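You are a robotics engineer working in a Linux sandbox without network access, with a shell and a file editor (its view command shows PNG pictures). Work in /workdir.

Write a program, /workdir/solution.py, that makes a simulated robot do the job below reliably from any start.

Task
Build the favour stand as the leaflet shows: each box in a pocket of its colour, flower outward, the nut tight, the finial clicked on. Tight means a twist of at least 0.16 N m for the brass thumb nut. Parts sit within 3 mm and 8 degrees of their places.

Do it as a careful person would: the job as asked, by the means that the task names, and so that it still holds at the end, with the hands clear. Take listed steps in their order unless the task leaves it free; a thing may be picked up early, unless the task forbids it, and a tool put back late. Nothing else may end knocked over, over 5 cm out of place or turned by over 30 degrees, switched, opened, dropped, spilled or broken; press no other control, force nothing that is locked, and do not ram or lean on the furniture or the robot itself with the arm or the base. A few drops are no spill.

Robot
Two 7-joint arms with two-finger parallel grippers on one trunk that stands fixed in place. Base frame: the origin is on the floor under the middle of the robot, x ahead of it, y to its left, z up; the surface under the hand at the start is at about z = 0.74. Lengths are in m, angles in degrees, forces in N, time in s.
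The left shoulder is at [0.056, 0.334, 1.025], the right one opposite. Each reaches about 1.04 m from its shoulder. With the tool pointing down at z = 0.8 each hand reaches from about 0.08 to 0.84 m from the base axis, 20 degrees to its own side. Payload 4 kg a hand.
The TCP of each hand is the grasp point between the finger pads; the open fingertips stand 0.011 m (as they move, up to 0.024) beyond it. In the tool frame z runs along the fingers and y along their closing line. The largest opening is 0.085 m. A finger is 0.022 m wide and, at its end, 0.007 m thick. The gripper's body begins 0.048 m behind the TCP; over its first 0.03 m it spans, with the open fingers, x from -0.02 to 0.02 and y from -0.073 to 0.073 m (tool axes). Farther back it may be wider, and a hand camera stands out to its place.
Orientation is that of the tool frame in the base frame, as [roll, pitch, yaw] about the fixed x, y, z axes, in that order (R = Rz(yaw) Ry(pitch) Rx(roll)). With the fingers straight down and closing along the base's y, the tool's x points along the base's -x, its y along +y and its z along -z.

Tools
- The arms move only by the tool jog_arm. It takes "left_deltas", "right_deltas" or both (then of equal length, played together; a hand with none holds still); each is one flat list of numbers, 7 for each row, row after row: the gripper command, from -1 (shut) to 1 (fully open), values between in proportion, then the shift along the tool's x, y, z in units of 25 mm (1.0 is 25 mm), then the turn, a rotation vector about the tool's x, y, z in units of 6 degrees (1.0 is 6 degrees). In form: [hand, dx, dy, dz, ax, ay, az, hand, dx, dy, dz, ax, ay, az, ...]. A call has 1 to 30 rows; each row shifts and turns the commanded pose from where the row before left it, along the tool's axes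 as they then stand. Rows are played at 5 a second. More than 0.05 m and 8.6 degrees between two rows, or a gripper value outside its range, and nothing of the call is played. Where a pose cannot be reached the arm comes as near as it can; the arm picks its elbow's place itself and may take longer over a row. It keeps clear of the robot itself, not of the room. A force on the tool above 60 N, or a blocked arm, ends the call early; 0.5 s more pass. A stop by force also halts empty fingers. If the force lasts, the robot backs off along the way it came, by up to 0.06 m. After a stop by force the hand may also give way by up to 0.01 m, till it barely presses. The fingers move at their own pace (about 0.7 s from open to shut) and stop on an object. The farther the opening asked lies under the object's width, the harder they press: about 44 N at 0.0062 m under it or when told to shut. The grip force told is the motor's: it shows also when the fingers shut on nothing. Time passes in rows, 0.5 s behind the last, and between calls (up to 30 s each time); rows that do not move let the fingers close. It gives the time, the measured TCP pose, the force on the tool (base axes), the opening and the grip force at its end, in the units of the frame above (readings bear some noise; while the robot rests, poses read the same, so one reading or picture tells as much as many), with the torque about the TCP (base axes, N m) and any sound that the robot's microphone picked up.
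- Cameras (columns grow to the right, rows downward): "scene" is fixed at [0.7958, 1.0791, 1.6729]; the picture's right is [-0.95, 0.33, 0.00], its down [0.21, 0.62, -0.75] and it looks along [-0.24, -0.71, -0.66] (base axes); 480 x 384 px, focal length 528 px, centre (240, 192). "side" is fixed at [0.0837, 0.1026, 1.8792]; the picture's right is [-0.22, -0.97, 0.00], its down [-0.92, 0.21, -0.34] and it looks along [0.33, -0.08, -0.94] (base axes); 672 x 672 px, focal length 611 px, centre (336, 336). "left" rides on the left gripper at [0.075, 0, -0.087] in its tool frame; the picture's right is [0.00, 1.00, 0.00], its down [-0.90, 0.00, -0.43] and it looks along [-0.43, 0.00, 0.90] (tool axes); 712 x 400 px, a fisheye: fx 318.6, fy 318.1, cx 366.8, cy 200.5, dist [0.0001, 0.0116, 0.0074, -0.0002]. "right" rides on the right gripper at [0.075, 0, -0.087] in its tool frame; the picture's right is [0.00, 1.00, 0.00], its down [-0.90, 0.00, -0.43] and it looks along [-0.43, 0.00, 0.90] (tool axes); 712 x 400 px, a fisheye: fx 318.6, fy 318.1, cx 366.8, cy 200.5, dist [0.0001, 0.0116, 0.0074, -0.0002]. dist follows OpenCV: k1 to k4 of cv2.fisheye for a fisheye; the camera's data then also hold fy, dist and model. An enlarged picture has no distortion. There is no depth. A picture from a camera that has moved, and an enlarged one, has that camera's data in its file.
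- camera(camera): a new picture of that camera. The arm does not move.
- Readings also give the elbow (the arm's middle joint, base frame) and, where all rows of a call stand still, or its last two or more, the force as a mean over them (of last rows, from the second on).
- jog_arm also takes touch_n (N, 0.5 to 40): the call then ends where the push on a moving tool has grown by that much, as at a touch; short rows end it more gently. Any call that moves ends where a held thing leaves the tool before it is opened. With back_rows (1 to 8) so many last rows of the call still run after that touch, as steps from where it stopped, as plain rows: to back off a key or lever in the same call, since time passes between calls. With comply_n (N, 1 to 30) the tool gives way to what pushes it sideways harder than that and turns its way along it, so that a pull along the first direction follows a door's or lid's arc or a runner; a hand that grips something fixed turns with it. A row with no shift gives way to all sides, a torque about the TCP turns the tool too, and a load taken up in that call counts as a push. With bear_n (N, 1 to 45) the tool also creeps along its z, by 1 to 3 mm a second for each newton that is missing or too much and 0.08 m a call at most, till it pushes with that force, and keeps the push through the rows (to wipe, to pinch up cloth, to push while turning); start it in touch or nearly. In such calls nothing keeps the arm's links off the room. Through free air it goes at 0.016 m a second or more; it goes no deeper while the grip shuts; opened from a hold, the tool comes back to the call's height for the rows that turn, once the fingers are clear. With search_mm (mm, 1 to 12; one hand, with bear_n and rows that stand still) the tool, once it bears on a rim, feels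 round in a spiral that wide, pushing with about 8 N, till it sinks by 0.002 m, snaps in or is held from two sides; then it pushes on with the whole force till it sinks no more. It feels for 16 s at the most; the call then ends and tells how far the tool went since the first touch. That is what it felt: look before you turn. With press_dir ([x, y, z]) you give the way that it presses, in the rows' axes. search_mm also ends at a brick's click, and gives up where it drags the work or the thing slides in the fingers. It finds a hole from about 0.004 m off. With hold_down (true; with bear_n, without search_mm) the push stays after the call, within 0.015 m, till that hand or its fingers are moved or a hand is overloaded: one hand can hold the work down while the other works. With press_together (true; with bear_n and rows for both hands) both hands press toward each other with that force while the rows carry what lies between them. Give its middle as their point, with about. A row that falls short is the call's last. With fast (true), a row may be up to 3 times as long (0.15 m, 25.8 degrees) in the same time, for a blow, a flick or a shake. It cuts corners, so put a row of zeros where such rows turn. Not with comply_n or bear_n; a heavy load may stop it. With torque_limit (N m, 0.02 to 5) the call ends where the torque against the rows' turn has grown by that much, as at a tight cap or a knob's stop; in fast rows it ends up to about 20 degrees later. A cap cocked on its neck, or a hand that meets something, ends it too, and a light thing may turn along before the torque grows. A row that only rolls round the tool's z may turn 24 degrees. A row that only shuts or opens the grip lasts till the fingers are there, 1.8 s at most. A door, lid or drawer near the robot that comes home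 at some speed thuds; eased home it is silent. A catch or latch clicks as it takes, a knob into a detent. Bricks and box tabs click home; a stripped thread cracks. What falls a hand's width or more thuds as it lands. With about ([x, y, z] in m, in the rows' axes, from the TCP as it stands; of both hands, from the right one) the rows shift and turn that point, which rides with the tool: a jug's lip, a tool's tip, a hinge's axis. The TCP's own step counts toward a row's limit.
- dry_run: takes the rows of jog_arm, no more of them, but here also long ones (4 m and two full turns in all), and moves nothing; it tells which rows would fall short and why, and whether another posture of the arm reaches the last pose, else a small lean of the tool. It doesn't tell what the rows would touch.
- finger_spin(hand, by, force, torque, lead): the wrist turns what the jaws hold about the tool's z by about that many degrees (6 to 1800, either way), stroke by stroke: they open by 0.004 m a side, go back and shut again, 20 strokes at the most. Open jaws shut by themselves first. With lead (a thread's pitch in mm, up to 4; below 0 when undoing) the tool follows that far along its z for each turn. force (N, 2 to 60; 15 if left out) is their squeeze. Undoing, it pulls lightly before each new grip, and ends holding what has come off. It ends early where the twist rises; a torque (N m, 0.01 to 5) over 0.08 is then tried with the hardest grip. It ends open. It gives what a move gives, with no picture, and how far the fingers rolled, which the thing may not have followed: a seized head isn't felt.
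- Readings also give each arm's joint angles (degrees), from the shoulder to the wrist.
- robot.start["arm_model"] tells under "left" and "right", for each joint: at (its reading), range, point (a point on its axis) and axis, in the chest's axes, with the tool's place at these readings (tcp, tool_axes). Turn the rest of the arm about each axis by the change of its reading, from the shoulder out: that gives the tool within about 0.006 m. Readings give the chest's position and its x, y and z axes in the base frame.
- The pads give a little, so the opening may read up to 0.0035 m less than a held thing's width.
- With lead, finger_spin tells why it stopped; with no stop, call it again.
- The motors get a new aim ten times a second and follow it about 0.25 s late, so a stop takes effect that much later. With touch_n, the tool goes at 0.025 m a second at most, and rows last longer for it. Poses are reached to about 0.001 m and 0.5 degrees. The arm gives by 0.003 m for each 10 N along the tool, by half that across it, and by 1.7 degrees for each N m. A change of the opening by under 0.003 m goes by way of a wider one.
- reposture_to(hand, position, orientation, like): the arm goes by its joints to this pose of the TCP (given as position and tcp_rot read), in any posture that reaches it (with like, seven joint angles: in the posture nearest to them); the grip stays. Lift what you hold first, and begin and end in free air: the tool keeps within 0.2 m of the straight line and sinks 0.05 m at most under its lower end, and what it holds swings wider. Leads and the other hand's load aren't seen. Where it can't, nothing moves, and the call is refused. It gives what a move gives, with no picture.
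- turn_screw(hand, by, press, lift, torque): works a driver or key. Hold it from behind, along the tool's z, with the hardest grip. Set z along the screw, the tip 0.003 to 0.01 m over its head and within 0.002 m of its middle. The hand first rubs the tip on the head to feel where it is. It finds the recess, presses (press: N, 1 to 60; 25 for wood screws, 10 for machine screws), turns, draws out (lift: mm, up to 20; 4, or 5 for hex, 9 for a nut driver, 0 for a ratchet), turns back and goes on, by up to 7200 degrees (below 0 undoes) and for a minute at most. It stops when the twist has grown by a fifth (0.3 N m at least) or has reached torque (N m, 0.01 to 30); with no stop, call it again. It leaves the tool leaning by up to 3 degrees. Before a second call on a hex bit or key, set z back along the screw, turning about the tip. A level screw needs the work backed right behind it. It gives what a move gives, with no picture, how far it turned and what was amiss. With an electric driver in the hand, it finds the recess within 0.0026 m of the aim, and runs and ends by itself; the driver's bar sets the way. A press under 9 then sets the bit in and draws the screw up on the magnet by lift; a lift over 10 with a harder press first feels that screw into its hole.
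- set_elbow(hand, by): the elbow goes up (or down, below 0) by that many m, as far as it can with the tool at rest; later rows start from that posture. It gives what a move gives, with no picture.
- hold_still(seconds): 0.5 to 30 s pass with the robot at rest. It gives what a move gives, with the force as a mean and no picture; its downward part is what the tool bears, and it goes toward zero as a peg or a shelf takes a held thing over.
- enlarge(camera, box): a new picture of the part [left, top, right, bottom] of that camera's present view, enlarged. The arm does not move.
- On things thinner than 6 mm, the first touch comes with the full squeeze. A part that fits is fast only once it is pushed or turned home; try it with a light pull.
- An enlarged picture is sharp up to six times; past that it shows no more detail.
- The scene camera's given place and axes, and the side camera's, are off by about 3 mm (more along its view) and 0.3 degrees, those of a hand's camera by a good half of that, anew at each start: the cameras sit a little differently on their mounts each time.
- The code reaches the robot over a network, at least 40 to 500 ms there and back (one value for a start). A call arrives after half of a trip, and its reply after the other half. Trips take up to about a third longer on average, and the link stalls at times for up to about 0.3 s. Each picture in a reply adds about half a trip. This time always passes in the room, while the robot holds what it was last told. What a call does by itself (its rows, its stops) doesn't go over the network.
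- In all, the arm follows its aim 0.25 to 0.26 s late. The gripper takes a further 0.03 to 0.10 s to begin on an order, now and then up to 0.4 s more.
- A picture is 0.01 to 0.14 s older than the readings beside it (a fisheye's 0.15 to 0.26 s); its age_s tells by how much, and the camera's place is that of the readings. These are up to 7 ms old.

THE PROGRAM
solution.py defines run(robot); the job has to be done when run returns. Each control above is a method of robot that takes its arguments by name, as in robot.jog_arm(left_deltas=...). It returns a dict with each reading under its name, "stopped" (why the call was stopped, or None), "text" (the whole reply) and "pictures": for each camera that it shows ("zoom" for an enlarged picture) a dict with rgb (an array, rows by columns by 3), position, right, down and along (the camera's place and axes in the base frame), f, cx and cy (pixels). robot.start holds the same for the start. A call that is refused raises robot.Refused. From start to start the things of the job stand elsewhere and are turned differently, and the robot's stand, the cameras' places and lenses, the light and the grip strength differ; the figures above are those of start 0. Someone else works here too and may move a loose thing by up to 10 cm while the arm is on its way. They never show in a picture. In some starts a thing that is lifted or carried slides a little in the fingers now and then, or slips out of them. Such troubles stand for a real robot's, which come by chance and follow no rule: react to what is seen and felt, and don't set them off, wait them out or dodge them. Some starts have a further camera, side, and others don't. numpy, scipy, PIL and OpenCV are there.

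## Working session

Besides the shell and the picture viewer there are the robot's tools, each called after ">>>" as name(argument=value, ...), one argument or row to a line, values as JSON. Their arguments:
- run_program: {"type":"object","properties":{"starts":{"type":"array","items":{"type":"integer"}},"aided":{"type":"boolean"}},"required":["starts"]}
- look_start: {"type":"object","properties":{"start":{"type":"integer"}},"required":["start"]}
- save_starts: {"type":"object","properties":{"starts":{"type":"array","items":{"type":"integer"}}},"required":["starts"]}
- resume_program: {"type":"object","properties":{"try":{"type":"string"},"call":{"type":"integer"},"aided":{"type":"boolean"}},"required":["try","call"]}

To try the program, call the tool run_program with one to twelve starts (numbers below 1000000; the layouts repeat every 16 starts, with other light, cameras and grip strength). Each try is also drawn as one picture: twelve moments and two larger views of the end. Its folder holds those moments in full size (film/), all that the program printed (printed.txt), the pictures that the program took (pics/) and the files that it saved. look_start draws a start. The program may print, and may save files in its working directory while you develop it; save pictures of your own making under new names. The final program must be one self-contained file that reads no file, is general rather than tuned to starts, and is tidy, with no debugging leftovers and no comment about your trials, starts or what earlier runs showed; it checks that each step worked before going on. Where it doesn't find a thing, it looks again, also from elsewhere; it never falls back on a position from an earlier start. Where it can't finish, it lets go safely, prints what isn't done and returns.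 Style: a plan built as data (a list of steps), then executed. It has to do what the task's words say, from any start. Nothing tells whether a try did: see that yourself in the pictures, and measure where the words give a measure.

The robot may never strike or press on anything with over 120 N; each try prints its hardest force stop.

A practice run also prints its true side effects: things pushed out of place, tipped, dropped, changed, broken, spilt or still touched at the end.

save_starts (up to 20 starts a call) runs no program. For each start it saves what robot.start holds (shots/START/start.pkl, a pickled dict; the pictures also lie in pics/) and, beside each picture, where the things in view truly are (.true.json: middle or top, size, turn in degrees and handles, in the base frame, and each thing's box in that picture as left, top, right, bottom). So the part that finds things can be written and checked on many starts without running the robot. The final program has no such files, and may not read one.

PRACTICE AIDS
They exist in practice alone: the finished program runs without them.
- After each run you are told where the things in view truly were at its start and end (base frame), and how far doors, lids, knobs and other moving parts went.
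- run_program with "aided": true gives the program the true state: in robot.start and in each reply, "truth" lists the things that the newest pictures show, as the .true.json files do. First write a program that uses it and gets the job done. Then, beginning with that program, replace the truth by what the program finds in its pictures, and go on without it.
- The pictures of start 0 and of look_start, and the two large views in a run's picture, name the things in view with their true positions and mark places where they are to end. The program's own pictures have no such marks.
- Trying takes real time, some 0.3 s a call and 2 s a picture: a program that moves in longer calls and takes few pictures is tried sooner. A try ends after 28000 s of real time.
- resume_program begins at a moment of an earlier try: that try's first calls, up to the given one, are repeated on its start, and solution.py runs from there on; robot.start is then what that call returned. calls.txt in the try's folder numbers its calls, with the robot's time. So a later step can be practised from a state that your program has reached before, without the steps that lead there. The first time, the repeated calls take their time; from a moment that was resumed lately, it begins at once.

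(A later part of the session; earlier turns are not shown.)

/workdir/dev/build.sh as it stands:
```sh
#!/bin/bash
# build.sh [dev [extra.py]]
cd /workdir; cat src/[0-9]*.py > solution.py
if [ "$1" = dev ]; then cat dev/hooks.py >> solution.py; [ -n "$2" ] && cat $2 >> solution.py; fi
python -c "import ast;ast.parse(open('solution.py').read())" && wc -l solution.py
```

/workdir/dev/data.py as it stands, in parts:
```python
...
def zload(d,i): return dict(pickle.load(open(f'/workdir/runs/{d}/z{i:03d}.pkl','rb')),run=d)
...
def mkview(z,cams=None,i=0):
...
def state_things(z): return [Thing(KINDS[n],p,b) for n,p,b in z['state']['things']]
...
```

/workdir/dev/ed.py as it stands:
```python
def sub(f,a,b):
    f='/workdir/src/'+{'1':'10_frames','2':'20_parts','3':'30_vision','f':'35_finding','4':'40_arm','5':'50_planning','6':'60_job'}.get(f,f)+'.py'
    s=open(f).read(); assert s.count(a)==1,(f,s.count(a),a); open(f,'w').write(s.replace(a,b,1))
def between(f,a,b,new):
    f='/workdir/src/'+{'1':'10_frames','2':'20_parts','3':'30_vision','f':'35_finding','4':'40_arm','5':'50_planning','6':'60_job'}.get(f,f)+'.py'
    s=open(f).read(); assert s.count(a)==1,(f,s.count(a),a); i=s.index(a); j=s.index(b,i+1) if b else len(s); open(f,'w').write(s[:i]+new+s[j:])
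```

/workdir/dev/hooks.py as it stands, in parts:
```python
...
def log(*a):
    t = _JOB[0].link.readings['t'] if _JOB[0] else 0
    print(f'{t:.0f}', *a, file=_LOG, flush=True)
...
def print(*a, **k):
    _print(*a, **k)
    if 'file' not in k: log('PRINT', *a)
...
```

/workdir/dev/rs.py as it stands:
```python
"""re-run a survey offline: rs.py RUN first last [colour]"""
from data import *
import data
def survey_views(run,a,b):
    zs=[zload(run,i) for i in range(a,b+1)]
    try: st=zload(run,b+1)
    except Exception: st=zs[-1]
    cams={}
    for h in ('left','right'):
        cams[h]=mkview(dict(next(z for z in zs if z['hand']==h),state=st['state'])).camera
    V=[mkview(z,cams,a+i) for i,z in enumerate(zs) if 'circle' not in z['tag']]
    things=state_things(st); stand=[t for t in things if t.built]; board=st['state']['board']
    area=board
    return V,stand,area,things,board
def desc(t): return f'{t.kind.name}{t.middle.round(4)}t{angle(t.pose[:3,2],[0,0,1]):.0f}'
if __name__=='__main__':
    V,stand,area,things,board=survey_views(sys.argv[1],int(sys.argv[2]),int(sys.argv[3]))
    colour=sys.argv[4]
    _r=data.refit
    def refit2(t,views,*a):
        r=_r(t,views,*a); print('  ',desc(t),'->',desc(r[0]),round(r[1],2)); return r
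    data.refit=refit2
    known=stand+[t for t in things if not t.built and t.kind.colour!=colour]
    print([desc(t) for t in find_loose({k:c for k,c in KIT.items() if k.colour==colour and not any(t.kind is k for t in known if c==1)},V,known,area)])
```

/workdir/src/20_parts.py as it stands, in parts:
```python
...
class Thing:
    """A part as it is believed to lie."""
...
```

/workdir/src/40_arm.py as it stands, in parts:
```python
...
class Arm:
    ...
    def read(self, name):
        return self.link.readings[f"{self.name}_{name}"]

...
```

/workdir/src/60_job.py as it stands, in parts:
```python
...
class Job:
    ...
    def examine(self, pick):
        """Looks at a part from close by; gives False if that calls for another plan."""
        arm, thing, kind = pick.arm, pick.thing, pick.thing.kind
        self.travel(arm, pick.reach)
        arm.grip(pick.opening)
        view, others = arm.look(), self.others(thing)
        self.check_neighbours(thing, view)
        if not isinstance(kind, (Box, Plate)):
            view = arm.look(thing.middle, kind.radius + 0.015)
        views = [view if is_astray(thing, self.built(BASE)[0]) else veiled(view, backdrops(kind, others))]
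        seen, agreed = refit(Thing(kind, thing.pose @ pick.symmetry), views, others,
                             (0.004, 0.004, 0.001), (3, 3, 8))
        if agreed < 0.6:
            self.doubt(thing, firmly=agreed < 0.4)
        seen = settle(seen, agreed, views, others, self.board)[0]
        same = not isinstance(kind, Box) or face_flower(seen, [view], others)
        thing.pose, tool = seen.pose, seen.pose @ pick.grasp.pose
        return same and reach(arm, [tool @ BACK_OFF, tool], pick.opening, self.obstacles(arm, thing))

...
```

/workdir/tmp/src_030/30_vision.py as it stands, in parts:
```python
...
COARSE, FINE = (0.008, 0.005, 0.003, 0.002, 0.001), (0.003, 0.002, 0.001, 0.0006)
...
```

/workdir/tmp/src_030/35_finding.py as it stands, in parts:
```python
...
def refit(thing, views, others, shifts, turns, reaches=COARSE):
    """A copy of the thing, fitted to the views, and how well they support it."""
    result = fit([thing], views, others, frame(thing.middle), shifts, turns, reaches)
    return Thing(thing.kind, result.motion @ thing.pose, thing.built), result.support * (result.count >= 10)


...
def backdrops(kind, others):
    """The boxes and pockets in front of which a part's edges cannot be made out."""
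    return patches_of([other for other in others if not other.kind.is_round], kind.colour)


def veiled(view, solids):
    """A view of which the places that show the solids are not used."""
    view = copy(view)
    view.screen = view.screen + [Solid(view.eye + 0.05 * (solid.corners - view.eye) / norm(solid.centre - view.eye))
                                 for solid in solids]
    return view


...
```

```bash
cd /workdir; grep -E 'short collar' runs/032_start1019/log.txt | grep -v FOUND | cut -c1-200; grep FOUND runs/032_start1019/log.txt | grep -o 'short collar[^y]*'; dev/py dev/zm.py runs/032_start1019 2 450 79 93; cat dev/zm.py | head -30
```

```text
590 CHOOSE cpu 0.5 right short collar[0.304, -0.5172, 0.76]t0.0y82 grasp 0 cost 1.5 open 0.048 -> [0.587, -0.158, 0.863] True
597    fit short collar 1 [79] d [2.13, 3.11, -0.52] [-5.0, 4.5, -1.1] sup 0.36 62
597 PRINT Looking again: a short collar is not where it was.
657 CHOOSE cpu 0.5 right short collar[0.3043, -0.5177, 0.76]t0.0y93 grasp 0 cost 3.1 open 0.048 -> [0.587, -0.158, 0.863] True
680    fit short collar 1 [93] d [0.76, 0.07, -1.54] [-1.6, 1.6, 0.3] sup 0.81 57
680    fit short collar 1 [93] d [0.05, 0.07, -0.12] [-0.0, 0.0, 0.9] sup 0.9 58
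680 EXAMINE cpu 0.2 True short collar[0.3051, -0.5176, 0.7599]t0.0y-45
694    hand short collar 95 [-0.6, 0.3, 0.8] [0.4, 0.1, -0.3] sup 0.99
706    fit short collar 1 [96] d [0.16, -0.18, -0.71] [-0.0, 0.2, 0.4] sup 0.97 34
706 CONFIRM cpu 0.1 short collar[0.5872, -0.1582, 0.8823]t0.0y-10 misfit [0.7, 0.0]
1149 END base[0.5871, -0.158, 0.8383]t0.0y170 blue box[0.5695, -0.2595, 0.7848]t0.0y-10 upper tier[0.5867, -0.1573, 0.8499]t0.3y170 blue box[0.6046, -0.0566, 0.7849]t0.0y170 blue box[0.4856, -0.1405, 
short collar[0.3042, -0.5179, 0.76]t0.0
short collar[0.304, -0.5172, 0.76]t0.0
short collar[0.3043, -0.5177, 0.76]t0.0
import pickle,sys,glob,numpy as np,cv2
from PIL import Image
def mont(ims,cols,size=None):
    if size: ims=[cv2.resize(i,(size,int(size*i.shape[0]/i.shape[1])),interpolation=cv2.INTER_AREA) for i in ims]
    H=max(i.shape[0] for i in ims);W=max(i.shape[1] for i in ims)
    ims=[np.pad(i,((0,H-i.shape[0]),(0,W-i.shape[1]),(0,0))) for i in ims]
    while len(ims)%cols: ims.append(np.zeros_like(ims[0]))
    return np.vstack([np.hstack(ims[i:i+cols]) for i in range(0,len(ims),cols)])
if __name__=='__main__':
    d=sys.argv[1]; cols=int(sys.argv[2]); size=int(sys.argv[3]); ims=[]
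    for k in sys.argv[4:]:
        z=pickle.load(open(f'{d}/z{int(k):03d}.pkl','rb')); im=z['rgb'].copy()
        cv2.putText(im,f"{k} {z.get('tag','')}",(5,25),0,0.8,(255,0,0),2); ims.append(im)
    Image.fromarray(mont(ims,cols,size)).save('tmp/m.png')
```

View /workdir/tmp/m.png

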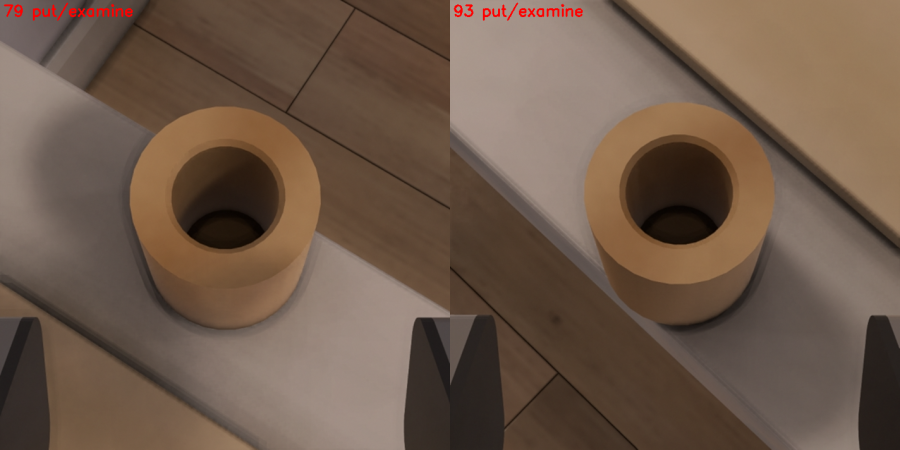

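```bash
cd /workdir; sed -n 95,265p src/30_vision.py; cat dev/bench.py | head -50
```

```text
        return cv2.dilate(image, np.ones((2 * grow + 1,) * 2, np.uint8))

    @property
    def clear(self):
        """A picture that is 1 where the room is seen."""
        if "clear" not in self.masks:
            rows, columns = np.indices(self.tone.shape[:2])
            lit = np.hypot(columns - self.picture["cx"], rows - self.picture["cy"])
            free = (lit < 1.1 * self.picture["f"]) & (self.paint(self.screen, 2) == 0)
            self.masks["clear"] = free.astype(np.float32)
        return self.masks["clear"]


def sample(image, pixels):
    """The image at an array (rows, columns, 2) of pixel positions; 0 outside."""
    return cv2.remap(image, pixels.astype(np.float32), None, cv2.INTER_LINEAR)


def grid(xs, ys, z):
    return np.stack(np.broadcast_arrays(xs[:, None], ys[None, :], z), axis=-1)


def balance_white(views):
    """Sets a camera's white from the table: the commonest tint there that is not far from grey."""
    points = grid(np.arange(0.3, 0.9, 0.005), np.arange(-0.55, 0.55, 0.005), TABLE_TOP)
    bins, counts = np.arange(-0.3025, 0.3, 0.005), 0.01
    for view in views:
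        pixels = view.project(points)
        tone = sample(view.tone, pixels)
        usable = (sample(view.clear, pixels) > 0.99) & (tone.min(-1) > 4.4) & (tone.max(-1) < 5.55)
        counts += np.histogram2d(*sample(view.tint, pixels)[usable].T, (bins, bins))[0]
        view.masks.clear()
    tints = grid(bins[1:], bins[1:], 0)[..., :2] - 0.0025
    likely = cv2.GaussianBlur(counts, (0, 0), 3) * np.exp(-0.5 * (norm(tints, axis=2) / 0.1) ** 2)
    views[0].camera.white = tints[np.unravel_index(likely.argmax(), likely.shape)]
    views[0].camera.dazzled = np.mean([view.clipped.mean() for view in views]) > 0.45


# ---------------------------------------------------------------------------- fitting models

STEP = -np.arange(-4, 5) * np.exp(-np.arange(-4, 5) ** 2 / 8)
STEP /= STEP[STEP > 0].sum()

# For each point of a model's edges: the normal, how far along it the picture has that edge,
# how distinct it is there, the size of a pixel, and by about how much all edges may seem to lie
# outside their places, which is one more unknown of a fit.
Matches = namedtuple("Matches", "points normals offsets contrast pixel bloom")


def match_edges(thing, view, solids, reach):
    """Looks for the edges of a thing within reach of where they should be."""
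    eye, rotation = view.eye, thing.pose[:3, :3]
    edges = thing.kind.edges(apply(inv(thing.pose), eye))
    colours = np.concatenate([[group.colour] * len(group.points) for group in edges])
    points, tangents, outward = (np.vstack([group[i] for group in edges]) @ rotation.T
                                 for i in (1, 2, 3))
    points += thing.pose[:3, 3]
    seen = view.sees(points, solids)
    for depth in (0.0012, 0.003):
        seen &= view.is_legible(points - depth * unit(outward))
    if seen.sum() < 4:
        return None
    colours, points = colours[seen], points[seen]
    normals = unit(np.cross(tangents[seen], points - eye))
    normals *= np.sign(np.sum(normals * outward[seen], axis=1))[:, None]
    pixel = view.pixel_size(thing.middle)
    reach = max(reach, 2 * pixel)
    offsets = np.arange(-16, 17) * max(reach / 8, 0.5 * pixel)
    start = view.project(points)
    rate = (view.project(points + 1e-4 * normals) - start) / 1e-4
    pixels = start[:, None] + offsets[:, None] * rate[:, None]

    def steps(profiles):
        return np.lib.stride_tricks.sliding_window_view(profiles, len(STEP), axis=1) @ STEP

    profiles = np.zeros(pixels.shape[:2])
    for colour in set(colours):
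        profiles[colours == colour] = sample(view.mask(colour), pixels[colours == colour])
    change = norm(steps(sample(view.tone, pixels)), axis=2)
    strength = np.tanh(steps(profiles).clip(min=0)) + 0.5 * change / (change + 0.3)
    offsets, rows = offsets[4:-4], np.arange(len(points))
    best = np.argmax((strength * np.exp(-0.5 * (offsets / reach) ** 2))[:, 1:-1], axis=1) + 1
    before, peak, after = (strength[rows, best + i] for i in (-1, 0, 1))
    between = np.clip((after - before) / np.maximum(4 * peak - 2 * before - 2 * after, 1e-6), -1, 1)
    return Matches(points, normals, offsets[best] + between * (offsets[1] - offsets[0]), peak,
                   *np.outer([pixel, np.hypot(0.3 * pixel, thing.kind.bevel)], np.ones(len(points))))


def slopes(matches, axes):
    """How the edge points move along their normals with a small twist in the given axes."""
    normals = matches.normals @ axes[:3, :3]
    return np.hstack([normals, np.cross(apply(inv(axes), matches.points), normals)])


def weights(matches, reach):
    noise = np.hypot(0.8 * matches.pixel, 0.0002)
    misfit = matches.offsets / np.maximum(noise, reach / 2.5)
    return ramp(matches.contrast, 0.1, 0.7) / (1 + misfit ** 2) ** 2 / noise ** 2


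def support(matches):
    """The share of the edge points that the pictures confirm, weighted by how well they show."""
    close = abs(matches.offsets) < np.hypot(1.2 * matches.pixel, 0.0007)
    return np.average(close * ramp(matches.contrast, 0.15, 0.45), weights=1 / matches.pixel)


def stiffness(shifts, turns):
    return 1 / np.array([*shifts, *np.radians(turns)]) ** 2


# The rigid motion that was found, how well the pictures then agree, and from how many edge points.
Fit = namedtuple("Fit", "motion support count")
COARSE, FINE = (0.008, 0.005, 0.003, 0.002, 0.001), (0.003, 0.002, 0.001, 0.0006)


def fit(things, views, others, axes, shifts, turns, reaches=COARSE):
    """Moves things, as one body, till their edges lie on those in the pictures.

    shifts and turns tell how far off the things are expected to be, along and about the axes.
    """
    prior = np.append(stiffness(shifts, turns), 1)
    step, motion, matches = np.zeros(7), np.eye(4), None
    solids = [solid for thing in others for solid in thing.solids]
    for reach in (*reaches, reaches[-1]):
        moved = [Thing(thing.kind, motion @ thing.pose, thing.built) for thing in things]
        bodies = [(thing, solid) for thing in moved for solid in thing.solids]
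        screens = [solid for thing in moved for solid in thing.screen]
        found = []
        for thing in moved:
            hiding = solids + screens + [solid for other, solid in bodies if other is not thing]
            found += filter(None, (match_edges(thing, view, hiding, reach) for view in views))
        if not found:
            return Fit(np.eye(4), 0.0, 0)
        matches = Matches(*map(np.concatenate, zip(*found)))
        jacobian = np.column_stack([slopes(matches, axes), matches.bloom])
        matches = matches._replace(offsets=matches.offsets - step[6] * matches.bloom)
        for scale in (2.5, 1):
            weighted = jacobian.T * weights(matches, reach * scale)
            change = np.linalg.solve(weighted @ jacobian + np.diag(prior),
                                     weighted @ matches.offsets - prior * step)
            matches = matches._replace(offsets=matches.offsets - jacobian @ change)
            step += change
        motion = axes @ twist(step) @ inv(axes)
    return Fit(motion, support(matches), len(matches.points))


def calibrate(base, views):
    """Finds the base and the true mounts of the cameras together, from views all round it."""
    cameras = list({view.camera: None for view in views})
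    prior = np.concatenate([stiffness([0.01, 0.01, 1e-5], [0.05, 0.05, 5])]
                           + [stiffness([0.0014, 0.0014, 0.0025], [0.2] * 3)] * len(cameras) + [[1]])
    axes, mounts, step = base.pose, [camera.mount for camera in cameras], np.zeros(len(prior))
    for reach in (0.005, 0.003, *FINE):
        normal, gradient = np.diag(prior), -prior * step
        for view in views:
            matches = match_edges(base, view, base.screen, reach)
            if matches:
                matches = matches._replace(offsets=matches.offsets - step[-1] * matches.bloom)
                jacobian = np.zeros((len(matches.points), len(prior)))
                first = 6 + 6 * cameras.index(view.camera)
                jacobian[:, :6], jacobian[:, -1] = slopes(matches, axes), matches.bloom
                jacobian[:, first:first + 6] = -slopes(matches, view.pose)
                weighted = jacobian.T * weights(matches, reach)
                normal += weighted @ jacobian
                gradient += weighted @ matches.offsets
        step += np.linalg.solve(normal, gradient)
        base.pose = axes @ twist(step)
        for camera, mount, own in zip(cameras, mounts, step[6:-1].reshape(-1, 6)):
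            camera.mount = mount @ twist(own)


"""all recorded surveys: list of (label, views, stand, area, things-after, truth or None)"""
from rs import *
import re
def sweeps(run):
    tags=[(int(m[1]),m[2]) for m in re.finditer(r' pic (\d+) (\S+)',open(f'/workdir/runs/{run}/log.txt').read())]
    out=[];cur=[]
    for i,t in tags+[(999,'end')]:
        if t.startswith('sweep'): cur.append(i)
        elif cur: out.append(cur); cur=[]
    return out
def first_surveys(old=True,pattern=('019*','02[1-9]*')):
    if old:
        for n in range(16):
            V,board,base,T=quick(n)
            yield f"L{n}",V,[base],board,T
    for g in pattern:
        for d in sorted(glob.glob('/workdir/runs/'+g)):
            run=d.split('/')[-1]; n=int(run.split('start')[1]); s=sweeps(run)
            if not s or s[0][0]!=4: continue
            i=s[0][-1]+1
            while 'circle' in zload(run,i)['tag']: i+=1
            V,stand,area,things,board=survey_views(run,4,i-1)
            yield run,V,stand,area,truth(n%16)
def true_thing(t):
    k=kind_of(t['name']); return k,np.array(t['centre']),t['tilt']
```

```bash
cd /workdir; cat dev/rs.py | head -40; sed -n 1,30p src/35_finding.py | head -5; grep -n "def refit" -A8 src/*.py
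```

```text
"""re-run a survey offline: rs.py RUN first last [colour]"""
from data import *
import data
def survey_views(run,a,b):
    zs=[zload(run,i) for i in range(a,b+1)]
    try: st=zload(run,b+1)
    except Exception: st=zs[-1]
    cams={}
    for h in ('left','right'):
        cams[h]=mkview(dict(next(z for z in zs if z['hand']==h),state=st['state'])).camera
    V=[mkview(z,cams,a+i) for i,z in enumerate(zs) if 'circle' not in z['tag']]
    things=state_things(st); stand=[t for t in things if t.built]; board=st['state']['board']
    area=board
    return V,stand,area,things,board
def desc(t): return f'{t.kind.name}{t.middle.round(4)}t{angle(t.pose[:3,2],[0,0,1]):.0f}'
if __name__=='__main__':
    V,stand,area,things,board=survey_views(sys.argv[1],int(sys.argv[2]),int(sys.argv[3]))
    colour=sys.argv[4]
    _r=data.refit
    def refit2(t,views,*a):
        r=_r(t,views,*a); print('  ',desc(t),'->',desc(r[0]),round(r[1],2)); return r
    data.refit=refit2
    known=stand+[t for t in things if not t.built and t.kind.colour!=colour]
    print([desc(t) for t in find_loose({k:c for k,c in KIT.items() if k.colour==colour and not any(t.kind is k for t in known if c==1)},V,known,area)])
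# ---------------------------------------------------------------------------- finding things

CELL = 0.004
XS, YS = np.arange(0.12, 1.0, CELL), np.arange(-0.9, 0.8, CELL)
LEAFLET_LEAN = 0.555  # how far the leaflet leans back for its height
src/35_finding.py:79:def refit(thing, views, others, shifts, turns, reaches=COARSE):
src/35_finding.py-80-    """A copy of the thing, fitted to the views, and how well they support it."""
src/35_finding.py-81-    result = fit([thing], views, others, frame(thing.middle), shifts, turns, reaches)
src/35_finding.py-82-    return Thing(thing.kind, result.motion @ thing.pose, thing.built), result.support * (result.count >= 10)
src/35_finding.py-83-
src/35_finding.py-84-
src/35_finding.py-85-def find_plate(kind, views, known, heights):
src/35_finding.py-86-    images = {colour: [evidence(view, colour, known) for view in views] for colour, _ in kind.patches}
src/35_finding.py-87-    found = []
```

```bash
cd /workdir; cat > tmp/t2.py <<'EOF'
from bench import *
out=[]
for d in sorted(glob.glob('/workdir/runs/02[7-9]*')+glob.glob('/workdir/runs/03[0-4]*')):
    run=d.split('/')[-1]
    if run.endswith('t43'): continue
    for m in re.finditer(r' fit (long pillar|short collar|finial|nut) 1 \[(\d+)\] .* sup ([\d.]+)',open(d+'/log.txt').read()):
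        z=zload(run,int(m[2]))
        if 'examine' not in z['tag'] or (run,m[2]) in [o[:2] for o in out]: continue
        things=state_things(z); t=next(t for t in things if t.kind.name==m[1]); others=[o for o in things if o is not t]
        v=[veiled(mkview(z),backdrops(t.kind,others))]
        a=refit(t,v,others,(0.004,0.004,0.001),(3,3,8)); b=refit(t,v,others,(0.002,0.002,0.001),(1.5,1.5,8),FINE)
        out.append((run,m[2],m[1],round(a[1],2),round(b[1],2),round(norm(a[0].middle-b[0].middle)*1e3,1)))
print(len(out))
for o in sorted(out,key=lambda o:o[3])[:14]: print(o)
print('b worse',[o for o in out if o[4]<o[3]-0.1])
EOF
dev/py tmp/t2.py 2>&1 | sed 's/np.float64//g'
```

```text
146
('028_start1005', '64', 'short collar', (0.0), (0.0), (8.5))
('028_start1005', '78', 'short collar', (0.67), (0.71), (0.5))
('027_start56', '77', 'short collar', (0.69), (0.73), (0.5))
('028_start1042', '64', 'short collar', (0.69), (0.71), (0.5))
('032_start1048', '86', 'short collar', (0.69), (0.7), (0.1))
('027_start58', '64', 'short collar', (0.7), (0.68), (0.7))
('029_start1068', '64', 'short collar', (0.7), (0.73), (0.4))
('030_start1048', '91', 'short collar', (0.7), (0.75), (0.3))
('034_start2002', '64', 'short collar', (0.7), (0.73), (0.5))
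('034_start2003', '83', 'long pillar', (0.7), (0.69), (0.1))
('029_start1065', '64', 'short collar', (0.71), (0.78), (0.3))
('030_start1034', '90', 'short collar', (0.72), (0.69), (0.6))
('034_start2003', '92', 'short collar', (0.72), (0.8), (0.5))
('027_start50', '77', 'short collar', (0.73), (0.74), (0.6))
b worse []
```

```bash
cd /workdir; cat > tmp/e1.py <<'EOF'
from ed import *
sub('6','''        seen, agreed = refit(Thing(kind, thing.pose @ pick.symmetry), views, others,
                             (0.004, 0.004, 0.001), (3, 3, 8))
        if agreed < 0.6:
''','''        believed = Thing(kind, thing.pose @ pick.symmetry)
        seen, agreed = refit(believed, views, others, (0.004, 0.004, 0.001), (3, 3, 8))
        if agreed < 0.6:  # the wide search may have caught on what lies behind it
            seen, agreed = max((seen, agreed), refit(believed, views, others, [0.0015] * 3, (1.5, 1.5, 8), FINE),
                               key=itemgetter(1))
        if agreed < 0.6:
''')
EOF
PYTHONPATH=dev dev/py tmp/e1.py; dev/build.sh dev; grep -E '^[0-9]+ (CHOOSE|PRINT|CONFIRM|EXAMINE|LOWER)|fit| hand ' runs/030_start43/log.txt | sed -n '25,80p' | cut -c1-150
```

```text
2180 solution.py
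217    hand blue box 32 [-0.4, 0.9, -0.1] [0.3, -1.4, 0.1] sup 1.0
224 LOWER cpu 0.0 True err [-0.44, 0.2, 0.44]
226    fit blue box 1 [33] d [-1.92, 0.24, 0.08] [0.7, 1.3, 0.9] sup 1.0 20
226 CONFIRM cpu 0.0 blue box[0.4838, -0.1402, 0.7849]t1.5y-99 misfit [1.9, 1.8]
226 CHOOSE cpu 0.4 left blue box[0.3763, 0.3014, 0.7676]t10.2y-139 grasp 1 cost 4.9 open 0.062 -> [0.605, -0.057, 0.762] True
233    fit blue box 1 [34] d [-0.52, -0.66, 0.15] [0.1, -0.5, 0.6] sup 0.99 28
233    fit blue box 1 [34] d [2.13, -2.22, 0.01] [-0.0, 0.0, -1.6] sup 0.77 28
233 EXAMINE cpu 0.1 True blue box[0.3758, 0.3007, 0.7677]t10.1y-138
246    fit base 4 [35] d [-0.2, 0.72, 0.0] [0.0, -0.0, -0.1] sup 0.97 60
246    hand blue box 36 [0.6, 0.8, 0.3] [0.8, 1.3, 0.6] sup 1.0
253 LOWER cpu 0.0 True err [-0.28, -0.04, -0.42]
255    fit blue box 1 [37] d [-0.14, -0.77, 0.27] [-2.0, 0.1, -0.3] sup 0.95 19
255 CONFIRM cpu 0.0 blue box[0.6045, -0.0573, 0.7851]t1.9y170 misfit [0.9, 1.9]
255 CHOOSE cpu 1.7 right mint box[0.3799, 0.1231, 0.7708]t0.0y-148 grasp 12 cost 12.3 open 0.062 -> [0.671, -0.099, 0.762] True
267    fit mint box 1 [38] d [2.72, -3.73, 0.17] [0.6, 0.8, 3.4] sup 0.03 23
267 PRINT Looking again: a mint box is not where it was.
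320    fit base 5 [39, 40, 41, 42, 43, 44, 45, 46, 47, 48, 49, 50] d [0.42, -0.26, -0.0] [0.0, 0.0, 0.1] sup 0.96 560
320 CHOOSE cpu 1.7 right mint box[0.3887, 0.067, 0.7707]t0.0y-142 grasp 12 cost 12.1 open 0.062 -> [0.671, -0.099, 0.762] True
352    fit mint box 1 [51] d [-0.77, -0.25, -0.21] [-4.4, -3.7, 0.6] sup 0.76 16
352    fit mint box 1 [51] d [2.31, -2.62, 0.0] [-0.0, -0.0, 1.4] sup 0.17 14
352 EXAMINE cpu 0.1 True mint box[0.3879, 0.0668, 0.7705]t5.7y-142
365    fit base 5 [52] d [-2.62, 0.59, 0.0] [0.0, 0.0, 0.6] sup 1.0 20
365    hand mint box 53 [-0.5, -0.0, -3.0] [-0.3, -3.0, 0.1] sup 0.94
372 LOWER cpu 0.0 False err [-0.15, -0.11, 4.98]
375    fit base 5 [54] d [-2.79, 0.34, 0.0] [0.0, 0.0, 1.0] sup 0.59 20
375    hand mint box 55 [-0.0, -0.0, 0.0] [-0.3, -0.2, -0.1] sup 1.0
400 LOWER cpu 0.0 True err [-0.27, 1.24, -0.9]
403    fit mint box 1 [56] d [0.0, 0.0, 0.0] [0.0, 0.0, 0.0] sup 0.0 0
403 PRINT Looking again: the mint box does not sit in its place.
452    fit base 5 [57, 58, 59, 60, 61, 62, 63, 64, 65, 66, 67, 68] d [0.47, -0.2, -0.0] [0.0, 0.0, -0.0] sup 0.97 517
452 CHOOSE cpu 1.6 right mint box[0.6734, -0.099, 0.784]t8.9y125 grasp 12 cost 23.8 open 0.062 -> [0.503, -0.217, 0.762] True
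488    fit mint box 1 [69] d [-2.12, 4.37, -0.02] [-1.2, -0.4, -5.1] sup 1.0 9
488 PRINT Looking again: a mint box is not where it was.
536    fit base 5 [70, 71, 72, 73, 74, 75, 76, 77, 78, 79, 80, 81] d [0.44, -0.21, -0.0] [0.0, 0.0, -0.0] sup 0.97 525
536 CHOOSE cpu 1.4 right mint box[0.6738, -0.0996, 0.7836]t11.1y124 grasp 12 cost 32.2 open 0.062 -> [0.503, -0.217, 0.762] True
566    fit mint box 1 [82] d [-1.82, 0.99, -0.03] [0.3, 4.1, -6.3] sup 0.93 14
566 EXAMINE cpu 0.1 False mint box[0.672, -0.0986, 0.7835]t14.7y117
566 CHOOSE cpu 1.5 right mint box[0.672, -0.0986, 0.7835]t14.7y117 grasp 15 cost 30.8 open 0.054 -> [0.503, -0.217, 0.762] True
571    fit mint box 1 [83] d [0.4, -1.88, 0.01] [-2.8, -0.9, 0.2] sup 0.88 8
571 PRINT Looking again: a mint box is not where it was.
578 PRINT Not done: four mint boxes in the mint pockets; the long pillar on the rod; the upper tier on the rod; the short collar on the rod; the nut o
```

>>> run_program(
  starts=[2008,2009,2010,2011,2012,2013,2014,2015],
  aided=true,
)

```text
start 2008: the program ran to its end; ended at 1029 s after 461 calls; force stops 0; side effects: none; picture: runs/035_start2008/film.png
truly, at the start (base frame, m): favour stand base middle [0.657, -0.096, 0.838], turned 85.0 degrees; upper tier middle [0.593, -0.369, 0.761], turned -90.0 degrees; long pillar middle [0.383, -0.608, 0.777], turned 42.0 degrees; short collar middle [0.434, -0.488, 0.768], turned 20.0 degrees; small blue favour box middle [0.651, 0.103, 0.771], turned -144.0 degrees; small mint favour box middle [0.597, 0.212, 0.771], turned -177.0 degrees; small blue favour box middle [0.712, 0.255, 0.77], turned -118.0 degrees; small mint favour box middle [0.39, 0.003, 0.771], turned 145.0 degrees; small blue favour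 box middle [0.569, 0.32, 0.771], turned -70.0 degrees; small mint favour box middle [0.585, 0.396, 0.763], turned -105.0 degrees; small blue favour box middle [0.492, 0.149, 0.771], turned -39.0 degrees; small mint favour box middle [0.403, 0.2, 0.771], turned -21.0 degrees; small pink favour box middle [0.376, -0.08, 0.769], turned 105.0 degrees; small pink favour box middle [0.802, -0.468, 0.763], turned -110.0 degrees; small pink favour box middle [0.64, -0.541, 0.771], turned -100.0 degrees; small pink favour box middle [0.486, -0.573, 0.767], turned -147.0 degrees
truly, at the end (base frame, m): favour stand base middle [0.657, -0.096, 0.838], turned 85.0 degrees; upper tier middle [0.657, -0.096, 0.85], turned -95.0 degrees; long pillar middle [0.657, -0.096, 0.799], turned 107.0 degrees; short collar middle [0.657, -0.096, 0.883], turned 43.0 degrees; small blue favour box middle [0.554, -0.086, 0.785], turned -95.0 degrees; small mint favour box middle [0.591, -0.018, 0.785], turned -140.0 degrees; small blue favour box middle [0.666, 0.006, 0.785], turned 175.0 degrees; small mint favour box middle [0.736, -0.03, 0.785], turned 130.0 degrees; small blue favour box middle [0.647, -0.198, 0.785], turned -5.0 degrees; small mint favour box middle [0.577, -0.161, 0.785], turned -50.0 degrees; small blue favour box middle [0.76, -0.106, 0.785], turned 85.0 degrees; small mint favour box middle [0.723, -0.175, 0.785], turned 40.0 degrees; small pink favour box middle [0.652, -0.152, 0.866], turned -5.0 degrees; small pink favour box middle [0.602, -0.09, 0.866], turned -95.0 degrees; small pink favour box middle [0.712, -0.1, 0.866], turned 84.0 degrees; small pink favour box middle [0.662, -0.04, 0.866], turned 175.0 degrees
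The nut holds a twist of 0.27 N m.
Looking again: the fingers did not close on the pink box as expected.
The favour stand is built.

start 2009: the program ran to its end; ended at 974 s after 388 calls; force stops 0; side effects: none; picture: runs/035_start2009/film.png
truly, at the start (base frame, m): favour stand base middle [0.415, -0.01, 0.838], turned -90.0 degrees; upper tier middle [0.536, -0.271, 0.761], turned -30.0 degrees; long pillar middle [0.547, -0.491, 0.777], turned -77.0 degrees; short collar middle [0.212, -0.395, 0.76], turned 120.0 degrees; small blue favour box middle [0.553, 0.397, 0.771], turned 55.0 degrees; small mint favour box middle [0.622, 0.082, 0.763], turned 157.0 degrees; small blue favour box middle [0.497, 0.251, 0.771], turned 38.0 degrees; small mint favour box middle [0.41, 0.451, 0.768], turned -54.0 degrees; small blue favour box middle [0.652, 0.155, 0.763], turned 137.0 degrees; small mint favour box middle [0.239, 0.454, 0.767], turned -62.0 degrees; small blue favour box middle [0.603, 0.001, 0.763], turned 92.0 degrees; small mint favour box middle [0.222, 0.216, 0.769], turned 131.0 degrees; small pink favour box middle [0.475, 0.185, 0.771], turned -80.0 degrees; small pink favour box middle [0.215, -0.149, 0.768], turned 38.0 degrees; small pink favour box middle [0.343, -0.182, 0.771], turned -178.0 degrees; small pink favour box middle [0.206, -0.227, 0.763], turned -90.0 degrees
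truly, at the end (base frame, m): favour stand base middle [0.415, -0.01, 0.838], turned -90.0 degrees; upper tier middle [0.415, -0.009, 0.85], turned 0.0 degrees; long pillar middle [0.416, -0.009, 0.799], turned 77.0 degrees; short collar middle [0.415, -0.01, 0.883], turned 41.0 degrees; small blue favour box middle [0.416, -0.113, 0.785], turned 0.0 degrees; small mint favour box middle [0.343, 0.064, 0.785], turned -135.0 degrees; small blue favour box middle [0.312, -0.01, 0.785], turned -90.0 degrees; small mint favour box middle [0.488, -0.082, 0.785], turned 45.0 degrees; small blue favour box middle [0.518, -0.011, 0.785], turned 90.0 degrees; small mint favour box middle [0.487, 0.063, 0.785], turned 135.0 degrees; small blue favour box middle [0.416, 0.093, 0.785], turned -180.0 degrees; small mint favour box middle [0.343, -0.082, 0.785], turned -45.0 degrees; small pink favour box middle [0.414, -0.065, 0.866], turned 0.0 degrees; small pink favour box middle [0.414, 0.047, 0.866], turned 180.0 degrees; small pink favour box middle [0.472, -0.01, 0.866], turned 90.0 degrees; small pink favour box middle [0.36, -0.008, 0.866], turned -91.0 degrees
The nut holds a twist of 0.23 N m.
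The favour stand is built.

start 2010: the program ran to its end; ended at 1029 s after 460 calls; force stops 0; side effects: none; picture: runs/035_start2010/film.png
truly, at the start (base frame, m): favour stand base middle [0.465, -0.11, 0.838], turned -90.0 degrees; upper tier middle [0.585, -0.38, 0.761], turned 145.0 degrees; long pillar middle [0.529, -0.598, 0.756], turned -173.0 degrees; short collar middle [0.302, -0.564, 0.764], turned -180.0 degrees; small blue favour box middle [0.516, 0.291, 0.771], turned 81.0 degrees; small mint favour box middle [0.319, 0.278, 0.771], turned -121.0 degrees; small blue favour box middle [0.617, 0.127, 0.768], turned 92.0 degrees; small mint favour box middle [0.276, -0.112, 0.769], turned -27.0 degrees; small blue favour box middle [0.416, 0.347, 0.768], turned -52.0 degrees; small mint favour box middle [0.588, 0.313, 0.771], turned 18.0 degrees; small blue favour box middle [0.448, 0.152, 0.771], turned 41.0 degrees; small mint favour box middle [0.262, 0.16, 0.767], turned -66.0 degrees; small pink favour box middle [0.274, 0.083, 0.769], turned -110.0 degrees; small pink favour box middle [0.359, -0.316, 0.771], turned -71.0 degrees; small pink favour box middle [0.586, -0.613, 0.763], turned -169.0 degrees; small pink favour box middle [0.267, -0.386, 0.768], turned -61.0 degrees
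truly, at the end (base frame, m): favour stand base middle [0.465, -0.11, 0.838], turned -90.0 degrees; upper tier middle [0.465, -0.11, 0.85], turned 179.0 degrees; long pillar middle [0.466, -0.11, 0.799], turned 169.0 degrees; short collar middle [0.465, -0.11, 0.883], turned -85.0 degrees; small blue favour box middle [0.464, -0.212, 0.785], turned 0.0 degrees; small mint favour box middle [0.392, -0.182, 0.785], turned -45.0 degrees; small blue favour box middle [0.465, -0.007, 0.785], turned -180.0 degrees; small mint favour box middle [0.393, -0.037, 0.785], turned -135.0 degrees; small blue favour box middle [0.362, -0.11, 0.785], turned -90.0 degrees; small mint favour box middle [0.537, -0.038, 0.785], turned 135.0 degrees; small blue favour box middle [0.567, -0.11, 0.785], turned 90.0 degrees; small mint favour box middle [0.538, -0.183, 0.785], turned 45.0 degrees; small pink favour box middle [0.521, -0.11, 0.866], turned 90.0 degrees; small pink favour box middle [0.465, -0.165, 0.866], turned -1.0 degrees; small pink favour box middle [0.466, -0.054, 0.866], turned 179.0 degrees; small pink favour box middle [0.41, -0.109, 0.866], turned -90.0 degrees
Looking again: a blue box is not where it was.
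The nut holds a twist of 0.25 N m.
The favour stand is built.

start 2011: the program ran to its end; ended at 876 s after 385 calls; force stops 0; side effects: none; picture: runs/035_start2011/film.png
truly, at the start (base frame, m): favour stand base middle [0.587, -0.158, 0.838], turned -10.0 degrees; upper tier middle [0.56, -0.43, 0.761], turned -90.0 degrees; long pillar middle [0.729, -0.558, 0.777], turned -64.0 degrees; short collar middle [0.305, -0.517, 0.76], turned 38.0 degrees; small blue favour box middle [0.65, 0.174, 0.771], turned 111.0 degrees; small mint favour box middle [0.636, 0.295, 0.768], turned 148.0 degrees; small blue favour box middle [0.342, -0.079, 0.771], turned 113.0 degrees; small mint favour box middle [0.38, 0.123, 0.771], turned -148.0 degrees; small blue favour box middle [0.376, 0.301, 0.768], turned -138.0 degrees; small mint favour box middle [0.339, 0.191, 0.771], turned -63.0 degrees; small blue favour box middle [0.52, 0.065, 0.771], turned 175.0 degrees; small mint favour box middle [0.454, 0.347, 0.763], turned -40.0 degrees; small pink favour box middle [0.525, 0.138, 0.771], turned 5.0 degrees; small pink favour box middle [0.733, -0.346, 0.763], turned 175.0 degrees; small pink favour box middle [0.525, -0.619, 0.768], turned -105.0 degrees; small pink favour box middle [0.38, -0.399, 0.771], turned 26.0 degrees
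truly, at the end (base frame, m): favour stand base middle [0.587, -0.158, 0.838], turned -10.0 degrees; upper tier middle [0.587, -0.158, 0.85], turned -10.0 degrees; long pillar middle [0.587, -0.158, 0.799], turned -18.0 degrees; short collar middle [0.587, -0.157, 0.883], turned 170.0 degrees; small blue favour box middle [0.485, -0.141, 0.785], turned -100.0 degrees; small mint favour box middle [0.504, -0.218, 0.785], turned -55.0 degrees; small blue favour box middle [0.569, -0.26, 0.785], turned -10.0 degrees; small mint favour box middle [0.672, -0.098, 0.785], turned 125.0 degrees; small blue favour box middle [0.606, -0.057, 0.785], turned 170.0 degrees; small mint favour box middle [0.528, -0.074, 0.785], turned -145.0 degrees; small blue favour box middle [0.689, -0.175, 0.785], turned 80.0 degrees; small mint favour box middle [0.646, -0.242, 0.785], turned 35.0 degrees; small pink favour box middle [0.643, -0.167, 0.866], turned 81.0 degrees; small pink favour box middle [0.596, -0.102, 0.866], turned 170.0 degrees; small pink favour box middle [0.532, -0.149, 0.866], turned -100.0 degrees; small pink favour box middle [0.579, -0.213, 0.866], turned -10.0 degrees
The nut holds a twist of 0.22 N m.
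The favour stand is built.

start 2012: the program ran to its end; ended at 1104 s after 436 calls; force stops 0; side effects: none; picture: runs/035_start2012/film.png
truly, at the start (base frame, m): favour stand base middle [0.415, -0.06, 0.838], turned -90.0 degrees; upper tier middle [0.46, -0.33, 0.761], turned -90.0 degrees; long pillar middle [0.665, -0.394, 0.777], turned -176.0 degrees; short collar middle [0.402, -0.598, 0.76], turned -49.0 degrees; small blue favour box middle [0.4, 0.257, 0.771], turned -37.0 degrees; small mint favour box middle [0.594, -0.016, 0.763], turned 24.0 degrees; small blue favour box middle [0.284, 0.45, 0.763], turned -80.0 degrees; small mint favour box middle [0.458, 0.388, 0.77], turned -43.0 degrees; small blue favour box middle [0.24, 0.048, 0.771], turned 57.0 degrees; small mint favour box middle [0.64, 0.077, 0.763], turned 124.0 degrees; small blue favour box middle [0.254, 0.337, 0.771], turned 92.0 degrees; small mint favour box middle [0.544, 0.285, 0.771], turned -100.0 degrees; small pink favour box middle [0.217, 0.244, 0.768], turned 45.0 degrees; small pink favour box middle [0.306, -0.383, 0.771], turned -163.0 degrees; small pink favour box middle [0.211, -0.496, 0.767], turned 173.0 degrees; small pink favour box middle [0.519, -0.515, 0.768], turned 144.0 degrees
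truly, at the end (base frame, m): favour stand base middle [0.415, -0.06, 0.838], turned -90.0 degrees; upper tier middle [0.415, -0.06, 0.85], turned -90.0 degrees; long pillar middle [0.415, -0.059, 0.799], turned -92.0 degrees; short collar middle [0.415, -0.06, 0.883], turned 113.0 degrees; small blue favour box middle [0.415, -0.163, 0.785], turned 0.0 degrees; small mint favour box middle [0.342, 0.013, 0.785], turned -135.0 degrees; small blue favour box middle [0.415, 0.042, 0.785], turned -180.0 degrees; small mint favour box middle [0.342, -0.132, 0.785], turned -45.0 degrees; small blue favour box middle [0.518, -0.061, 0.785], turned 90.0 degrees; small mint favour box middle [0.487, 0.012, 0.785], turned 135.0 degrees; small blue favour box middle [0.311, -0.06, 0.785], turned -90.0 degrees; small mint favour box middle [0.488, -0.133, 0.785], turned 45.0 degrees; small pink favour box middle [0.359, -0.059, 0.866], turned -90.0 degrees; small pink favour box middle [0.472, -0.06, 0.866], turned 90.0 degrees; small pink favour box middle [0.416, -0.004, 0.866], turned 180.0 degrees; small pink favour box middle [0.415, -0.116, 0.866], turned -1.0 degrees
Looking again: a blue box is not where it was.
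The nut holds a twist of 0.27 N m.
The favour stand is built.

start 2013: the program ran to its end; ended at 1044 s after 476 calls; force stops 0; side effects: none; picture: runs/035_start2013/film.png
truly, at the start (base frame, m): favour stand base middle [0.515, 0.09, 0.838], turned -90.0 degrees; upper tier middle [0.622, -0.174, 0.761], turned -116.0 degrees; long pillar middle [0.514, -0.399, 0.755], turned 1.0 degrees; short collar middle [0.474, -0.228, 0.768], turned 53.0 degrees; small blue favour box middle [0.484, 0.407, 0.771], turned -63.0 degrees; small mint favour box middle [0.766, 0.41, 0.763], turned -142.0 degrees; small blue favour box middle [0.719, 0.251, 0.763], turned 71.0 degrees; small mint favour box middle [0.336, 0.41, 0.771], turned 92.0 degrees; small blue favour box middle [0.543, 0.478, 0.771], turned 0.0 degrees; small mint favour box middle [0.496, 0.324, 0.771], turned 107.0 degrees; small blue favour box middle [0.581, 0.384, 0.771], turned 97.0 degrees; small mint favour box middle [0.413, 0.261, 0.771], turned -170.0 degrees; small pink favour box middle [0.605, 0.279, 0.771], turned 126.0 degrees; small pink favour box middle [0.32, -0.297, 0.768], turned 108.0 degrees; small pink favour box middle [0.321, -0.161, 0.768], turned 165.0 degrees; small pink favour box middle [0.387, -0.32, 0.771], turned -96.0 degrees
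truly, at the end (base frame, m): favour stand base middle [0.515, 0.09, 0.838], turned -90.0 degrees; upper tier middle [0.515, 0.091, 0.85], turned -90.0 degrees; long pillar middle [0.515, 0.09, 0.799], turned 102.0 degrees; short collar middle [0.515, 0.09, 0.883], turned 26.0 degrees; small blue favour box middle [0.515, 0.193, 0.785], turned 180.0 degrees; small mint favour box middle [0.588, 0.164, 0.785], turned 135.0 degrees; small blue favour box middle [0.515, -0.012, 0.785], turned 0.0 degrees; small mint favour box middle [0.442, 0.018, 0.785], turned -45.0 degrees; small blue favour box middle [0.618, 0.09, 0.785], turned 90.0 degrees; small mint favour box middle [0.588, 0.017, 0.785], turned 45.0 degrees; small blue favour box middle [0.412, 0.091, 0.785], turned -90.0 degrees; small mint favour box middle [0.442, 0.163, 0.785], turned -135.0 degrees; small pink favour box middle [0.515, 0.147, 0.866], turned -180.0 degrees; small pink favour box middle [0.46, 0.091, 0.866], turned -90.0 degrees; small pink favour box middle [0.571, 0.09, 0.866], turned 90.0 degrees; small pink favour box middle [0.516, 0.034, 0.866], turned 0.0 degrees
Looking again: the blue box has left the fingers.
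Looking again: a blue box is not where it was.
Looking again: the long pillar has left the fingers.
The nut holds a twist of 0.22 N m.
The favour stand is built.

start 2014: the program ran to its end; ended at 1075 s after 393 calls; force stops 0; side effects: none; picture: runs/035_start2014/film.png
truly, at the start (base frame, m): favour stand base middle [0.465, -0.11, 0.838], turned -90.0 degrees; upper tier middle [0.614, -0.42, 0.76], turned 13.0 degrees; long pillar middle [0.376, -0.468, 0.785], turned 117.0 degrees; short collar middle [0.692, -0.19, 0.76], turned -78.0 degrees; small blue favour box middle [0.647, -0.082, 0.763], turned -75.0 degrees; small mint favour box middle [0.433, 0.114, 0.771], turned -162.0 degrees; small blue favour box middle [0.547, 0.343, 0.769], turned 174.0 degrees; small mint favour box middle [0.694, 0.24, 0.763], turned 158.0 degrees; small blue favour box middle [0.328, 0.07, 0.771], turned 5.0 degrees; small mint favour box middle [0.273, 0.322, 0.769], turned -173.0 degrees; small blue favour box middle [0.628, 0.316, 0.767], turned 8.0 degrees; small mint favour box middle [0.573, 0.101, 0.771], turned -95.0 degrees; small pink favour box middle [0.717, 0.001, 0.763], turned -169.0 degrees; small pink favour box middle [0.455, -0.574, 0.767], turned -12.0 degrees; small pink favour box middle [0.26, -0.301, 0.763], turned -89.0 degrees; small pink favour box middle [0.566, -0.575, 0.767], turned 28.0 degrees
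truly, at the end (base frame, m): favour stand base middle [0.465, -0.11, 0.838], turned -90.0 degrees; upper tier middle [0.465, -0.11, 0.85], turned 90.0 degrees; long pillar middle [0.465, -0.11, 0.799], turned -143.0 degrees; short collar middle [0.465, -0.11, 0.883], turned -145.0 degrees; small blue favour box middle [0.361, -0.109, 0.785], turned -90.0 degrees; small mint favour box middle [0.538, -0.183, 0.785], turned 45.0 degrees; small blue favour box middle [0.465, -0.212, 0.785], turned 0.0 degrees; small mint favour box middle [0.393, -0.038, 0.785], turned -135.0 degrees; small blue favour box middle [0.567, -0.11, 0.785], turned 90.0 degrees; small mint favour box middle [0.392, -0.182, 0.785], turned -45.0 degrees; small blue favour box middle [0.465, -0.007, 0.785], turned -180.0 degrees; small mint favour box middle [0.538, -0.037, 0.785], turned 135.0 degrees; small pink favour box middle [0.465, -0.166, 0.866], turned 0.0 degrees; small pink favour box middle [0.41, -0.109, 0.866], turned -90.0 degrees; small pink favour box middle [0.521, -0.109, 0.866], turned 90.0 degrees; small pink favour box middle [0.465, -0.054, 0.866], turned 180.0 degrees
The nut holds a twist of 0.24 N m.
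The favour stand is built.

start 2015: the program ran to its end; ended at 1025 s after 387 calls; force stops 0; side effects: none; picture: runs/035_start2015/film.png
truly, at the start (base frame, m): favour stand base middle [0.415, 0.04, 0.838], turned -90.0 degrees; upper tier middle [0.432, -0.203, 0.761], turned 87.0 degrees; long pillar middle [0.609, -0.342, 0.756], turned 87.0 degrees; short collar middle [0.338, -0.448, 0.76], turned -169.0 degrees; small blue favour box middle [0.282, 0.257, 0.771], turned 55.0 degrees; small mint favour box middle [0.413, 0.425, 0.771], turned 48.0 degrees; small blue favour box middle [0.48, 0.239, 0.771], turned -161.0 degrees; small mint favour box middle [0.503, 0.498, 0.767], turned -169.0 degrees; small blue favour box middle [0.58, 0.339, 0.767], turned 128.0 degrees; small mint favour box middle [0.528, 0.441, 0.771], turned -177.0 degrees; small blue favour box middle [0.637, 0.204, 0.763], turned 65.0 degrees; small mint favour box middle [0.412, 0.535, 0.763], turned 139.0 degrees; small pink favour box middle [0.304, 0.407, 0.771], turned 133.0 degrees; small pink favour box middle [0.622, -0.15, 0.763], turned 152.0 degrees; small pink favour box middle [0.249, -0.251, 0.771], turned -7.0 degrees; small pink favour box middle [0.317, -0.376, 0.771], turned 83.0 degrees
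truly, at the end (base frame, m): favour stand base middle [0.415, 0.04, 0.838], turned -90.0 degrees; upper tier middle [0.415, 0.04, 0.85], turned 90.0 degrees; long pillar middle [0.415, 0.04, 0.799], turned -26.0 degrees; short collar middle [0.416, 0.04, 0.883], turned -42.0 degrees; small blue favour box middle [0.416, 0.144, 0.785], turned 180.0 degrees; small mint favour box middle [0.488, -0.032, 0.785], turned 45.0 degrees; small blue favour box middle [0.518, 0.039, 0.785], turned 90.0 degrees; small mint favour box middle [0.489, 0.113, 0.785], turned 135.0 degrees; small blue favour box middle [0.313, 0.04, 0.785], turned -91.0 degrees; small mint favour box middle [0.343, -0.033, 0.785], turned -45.0 degrees; small blue favour box middle [0.416, -0.064, 0.785], turned 0.0 degrees; small mint favour box middle [0.342, 0.112, 0.785], turned -135.0 degrees; small pink favour box middle [0.36, 0.041, 0.866], turned -90.0 degrees; small pink favour box middle [0.416, 0.097, 0.866], turned -180.0 degrees; small pink favour box middle [0.471, 0.041, 0.866], turned 89.0 degrees; small pink favour box middle [0.416, -0.015, 0.866], turned 0.0 degrees
The nut holds a twist of 0.25 N m.
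The favour stand is built.
```

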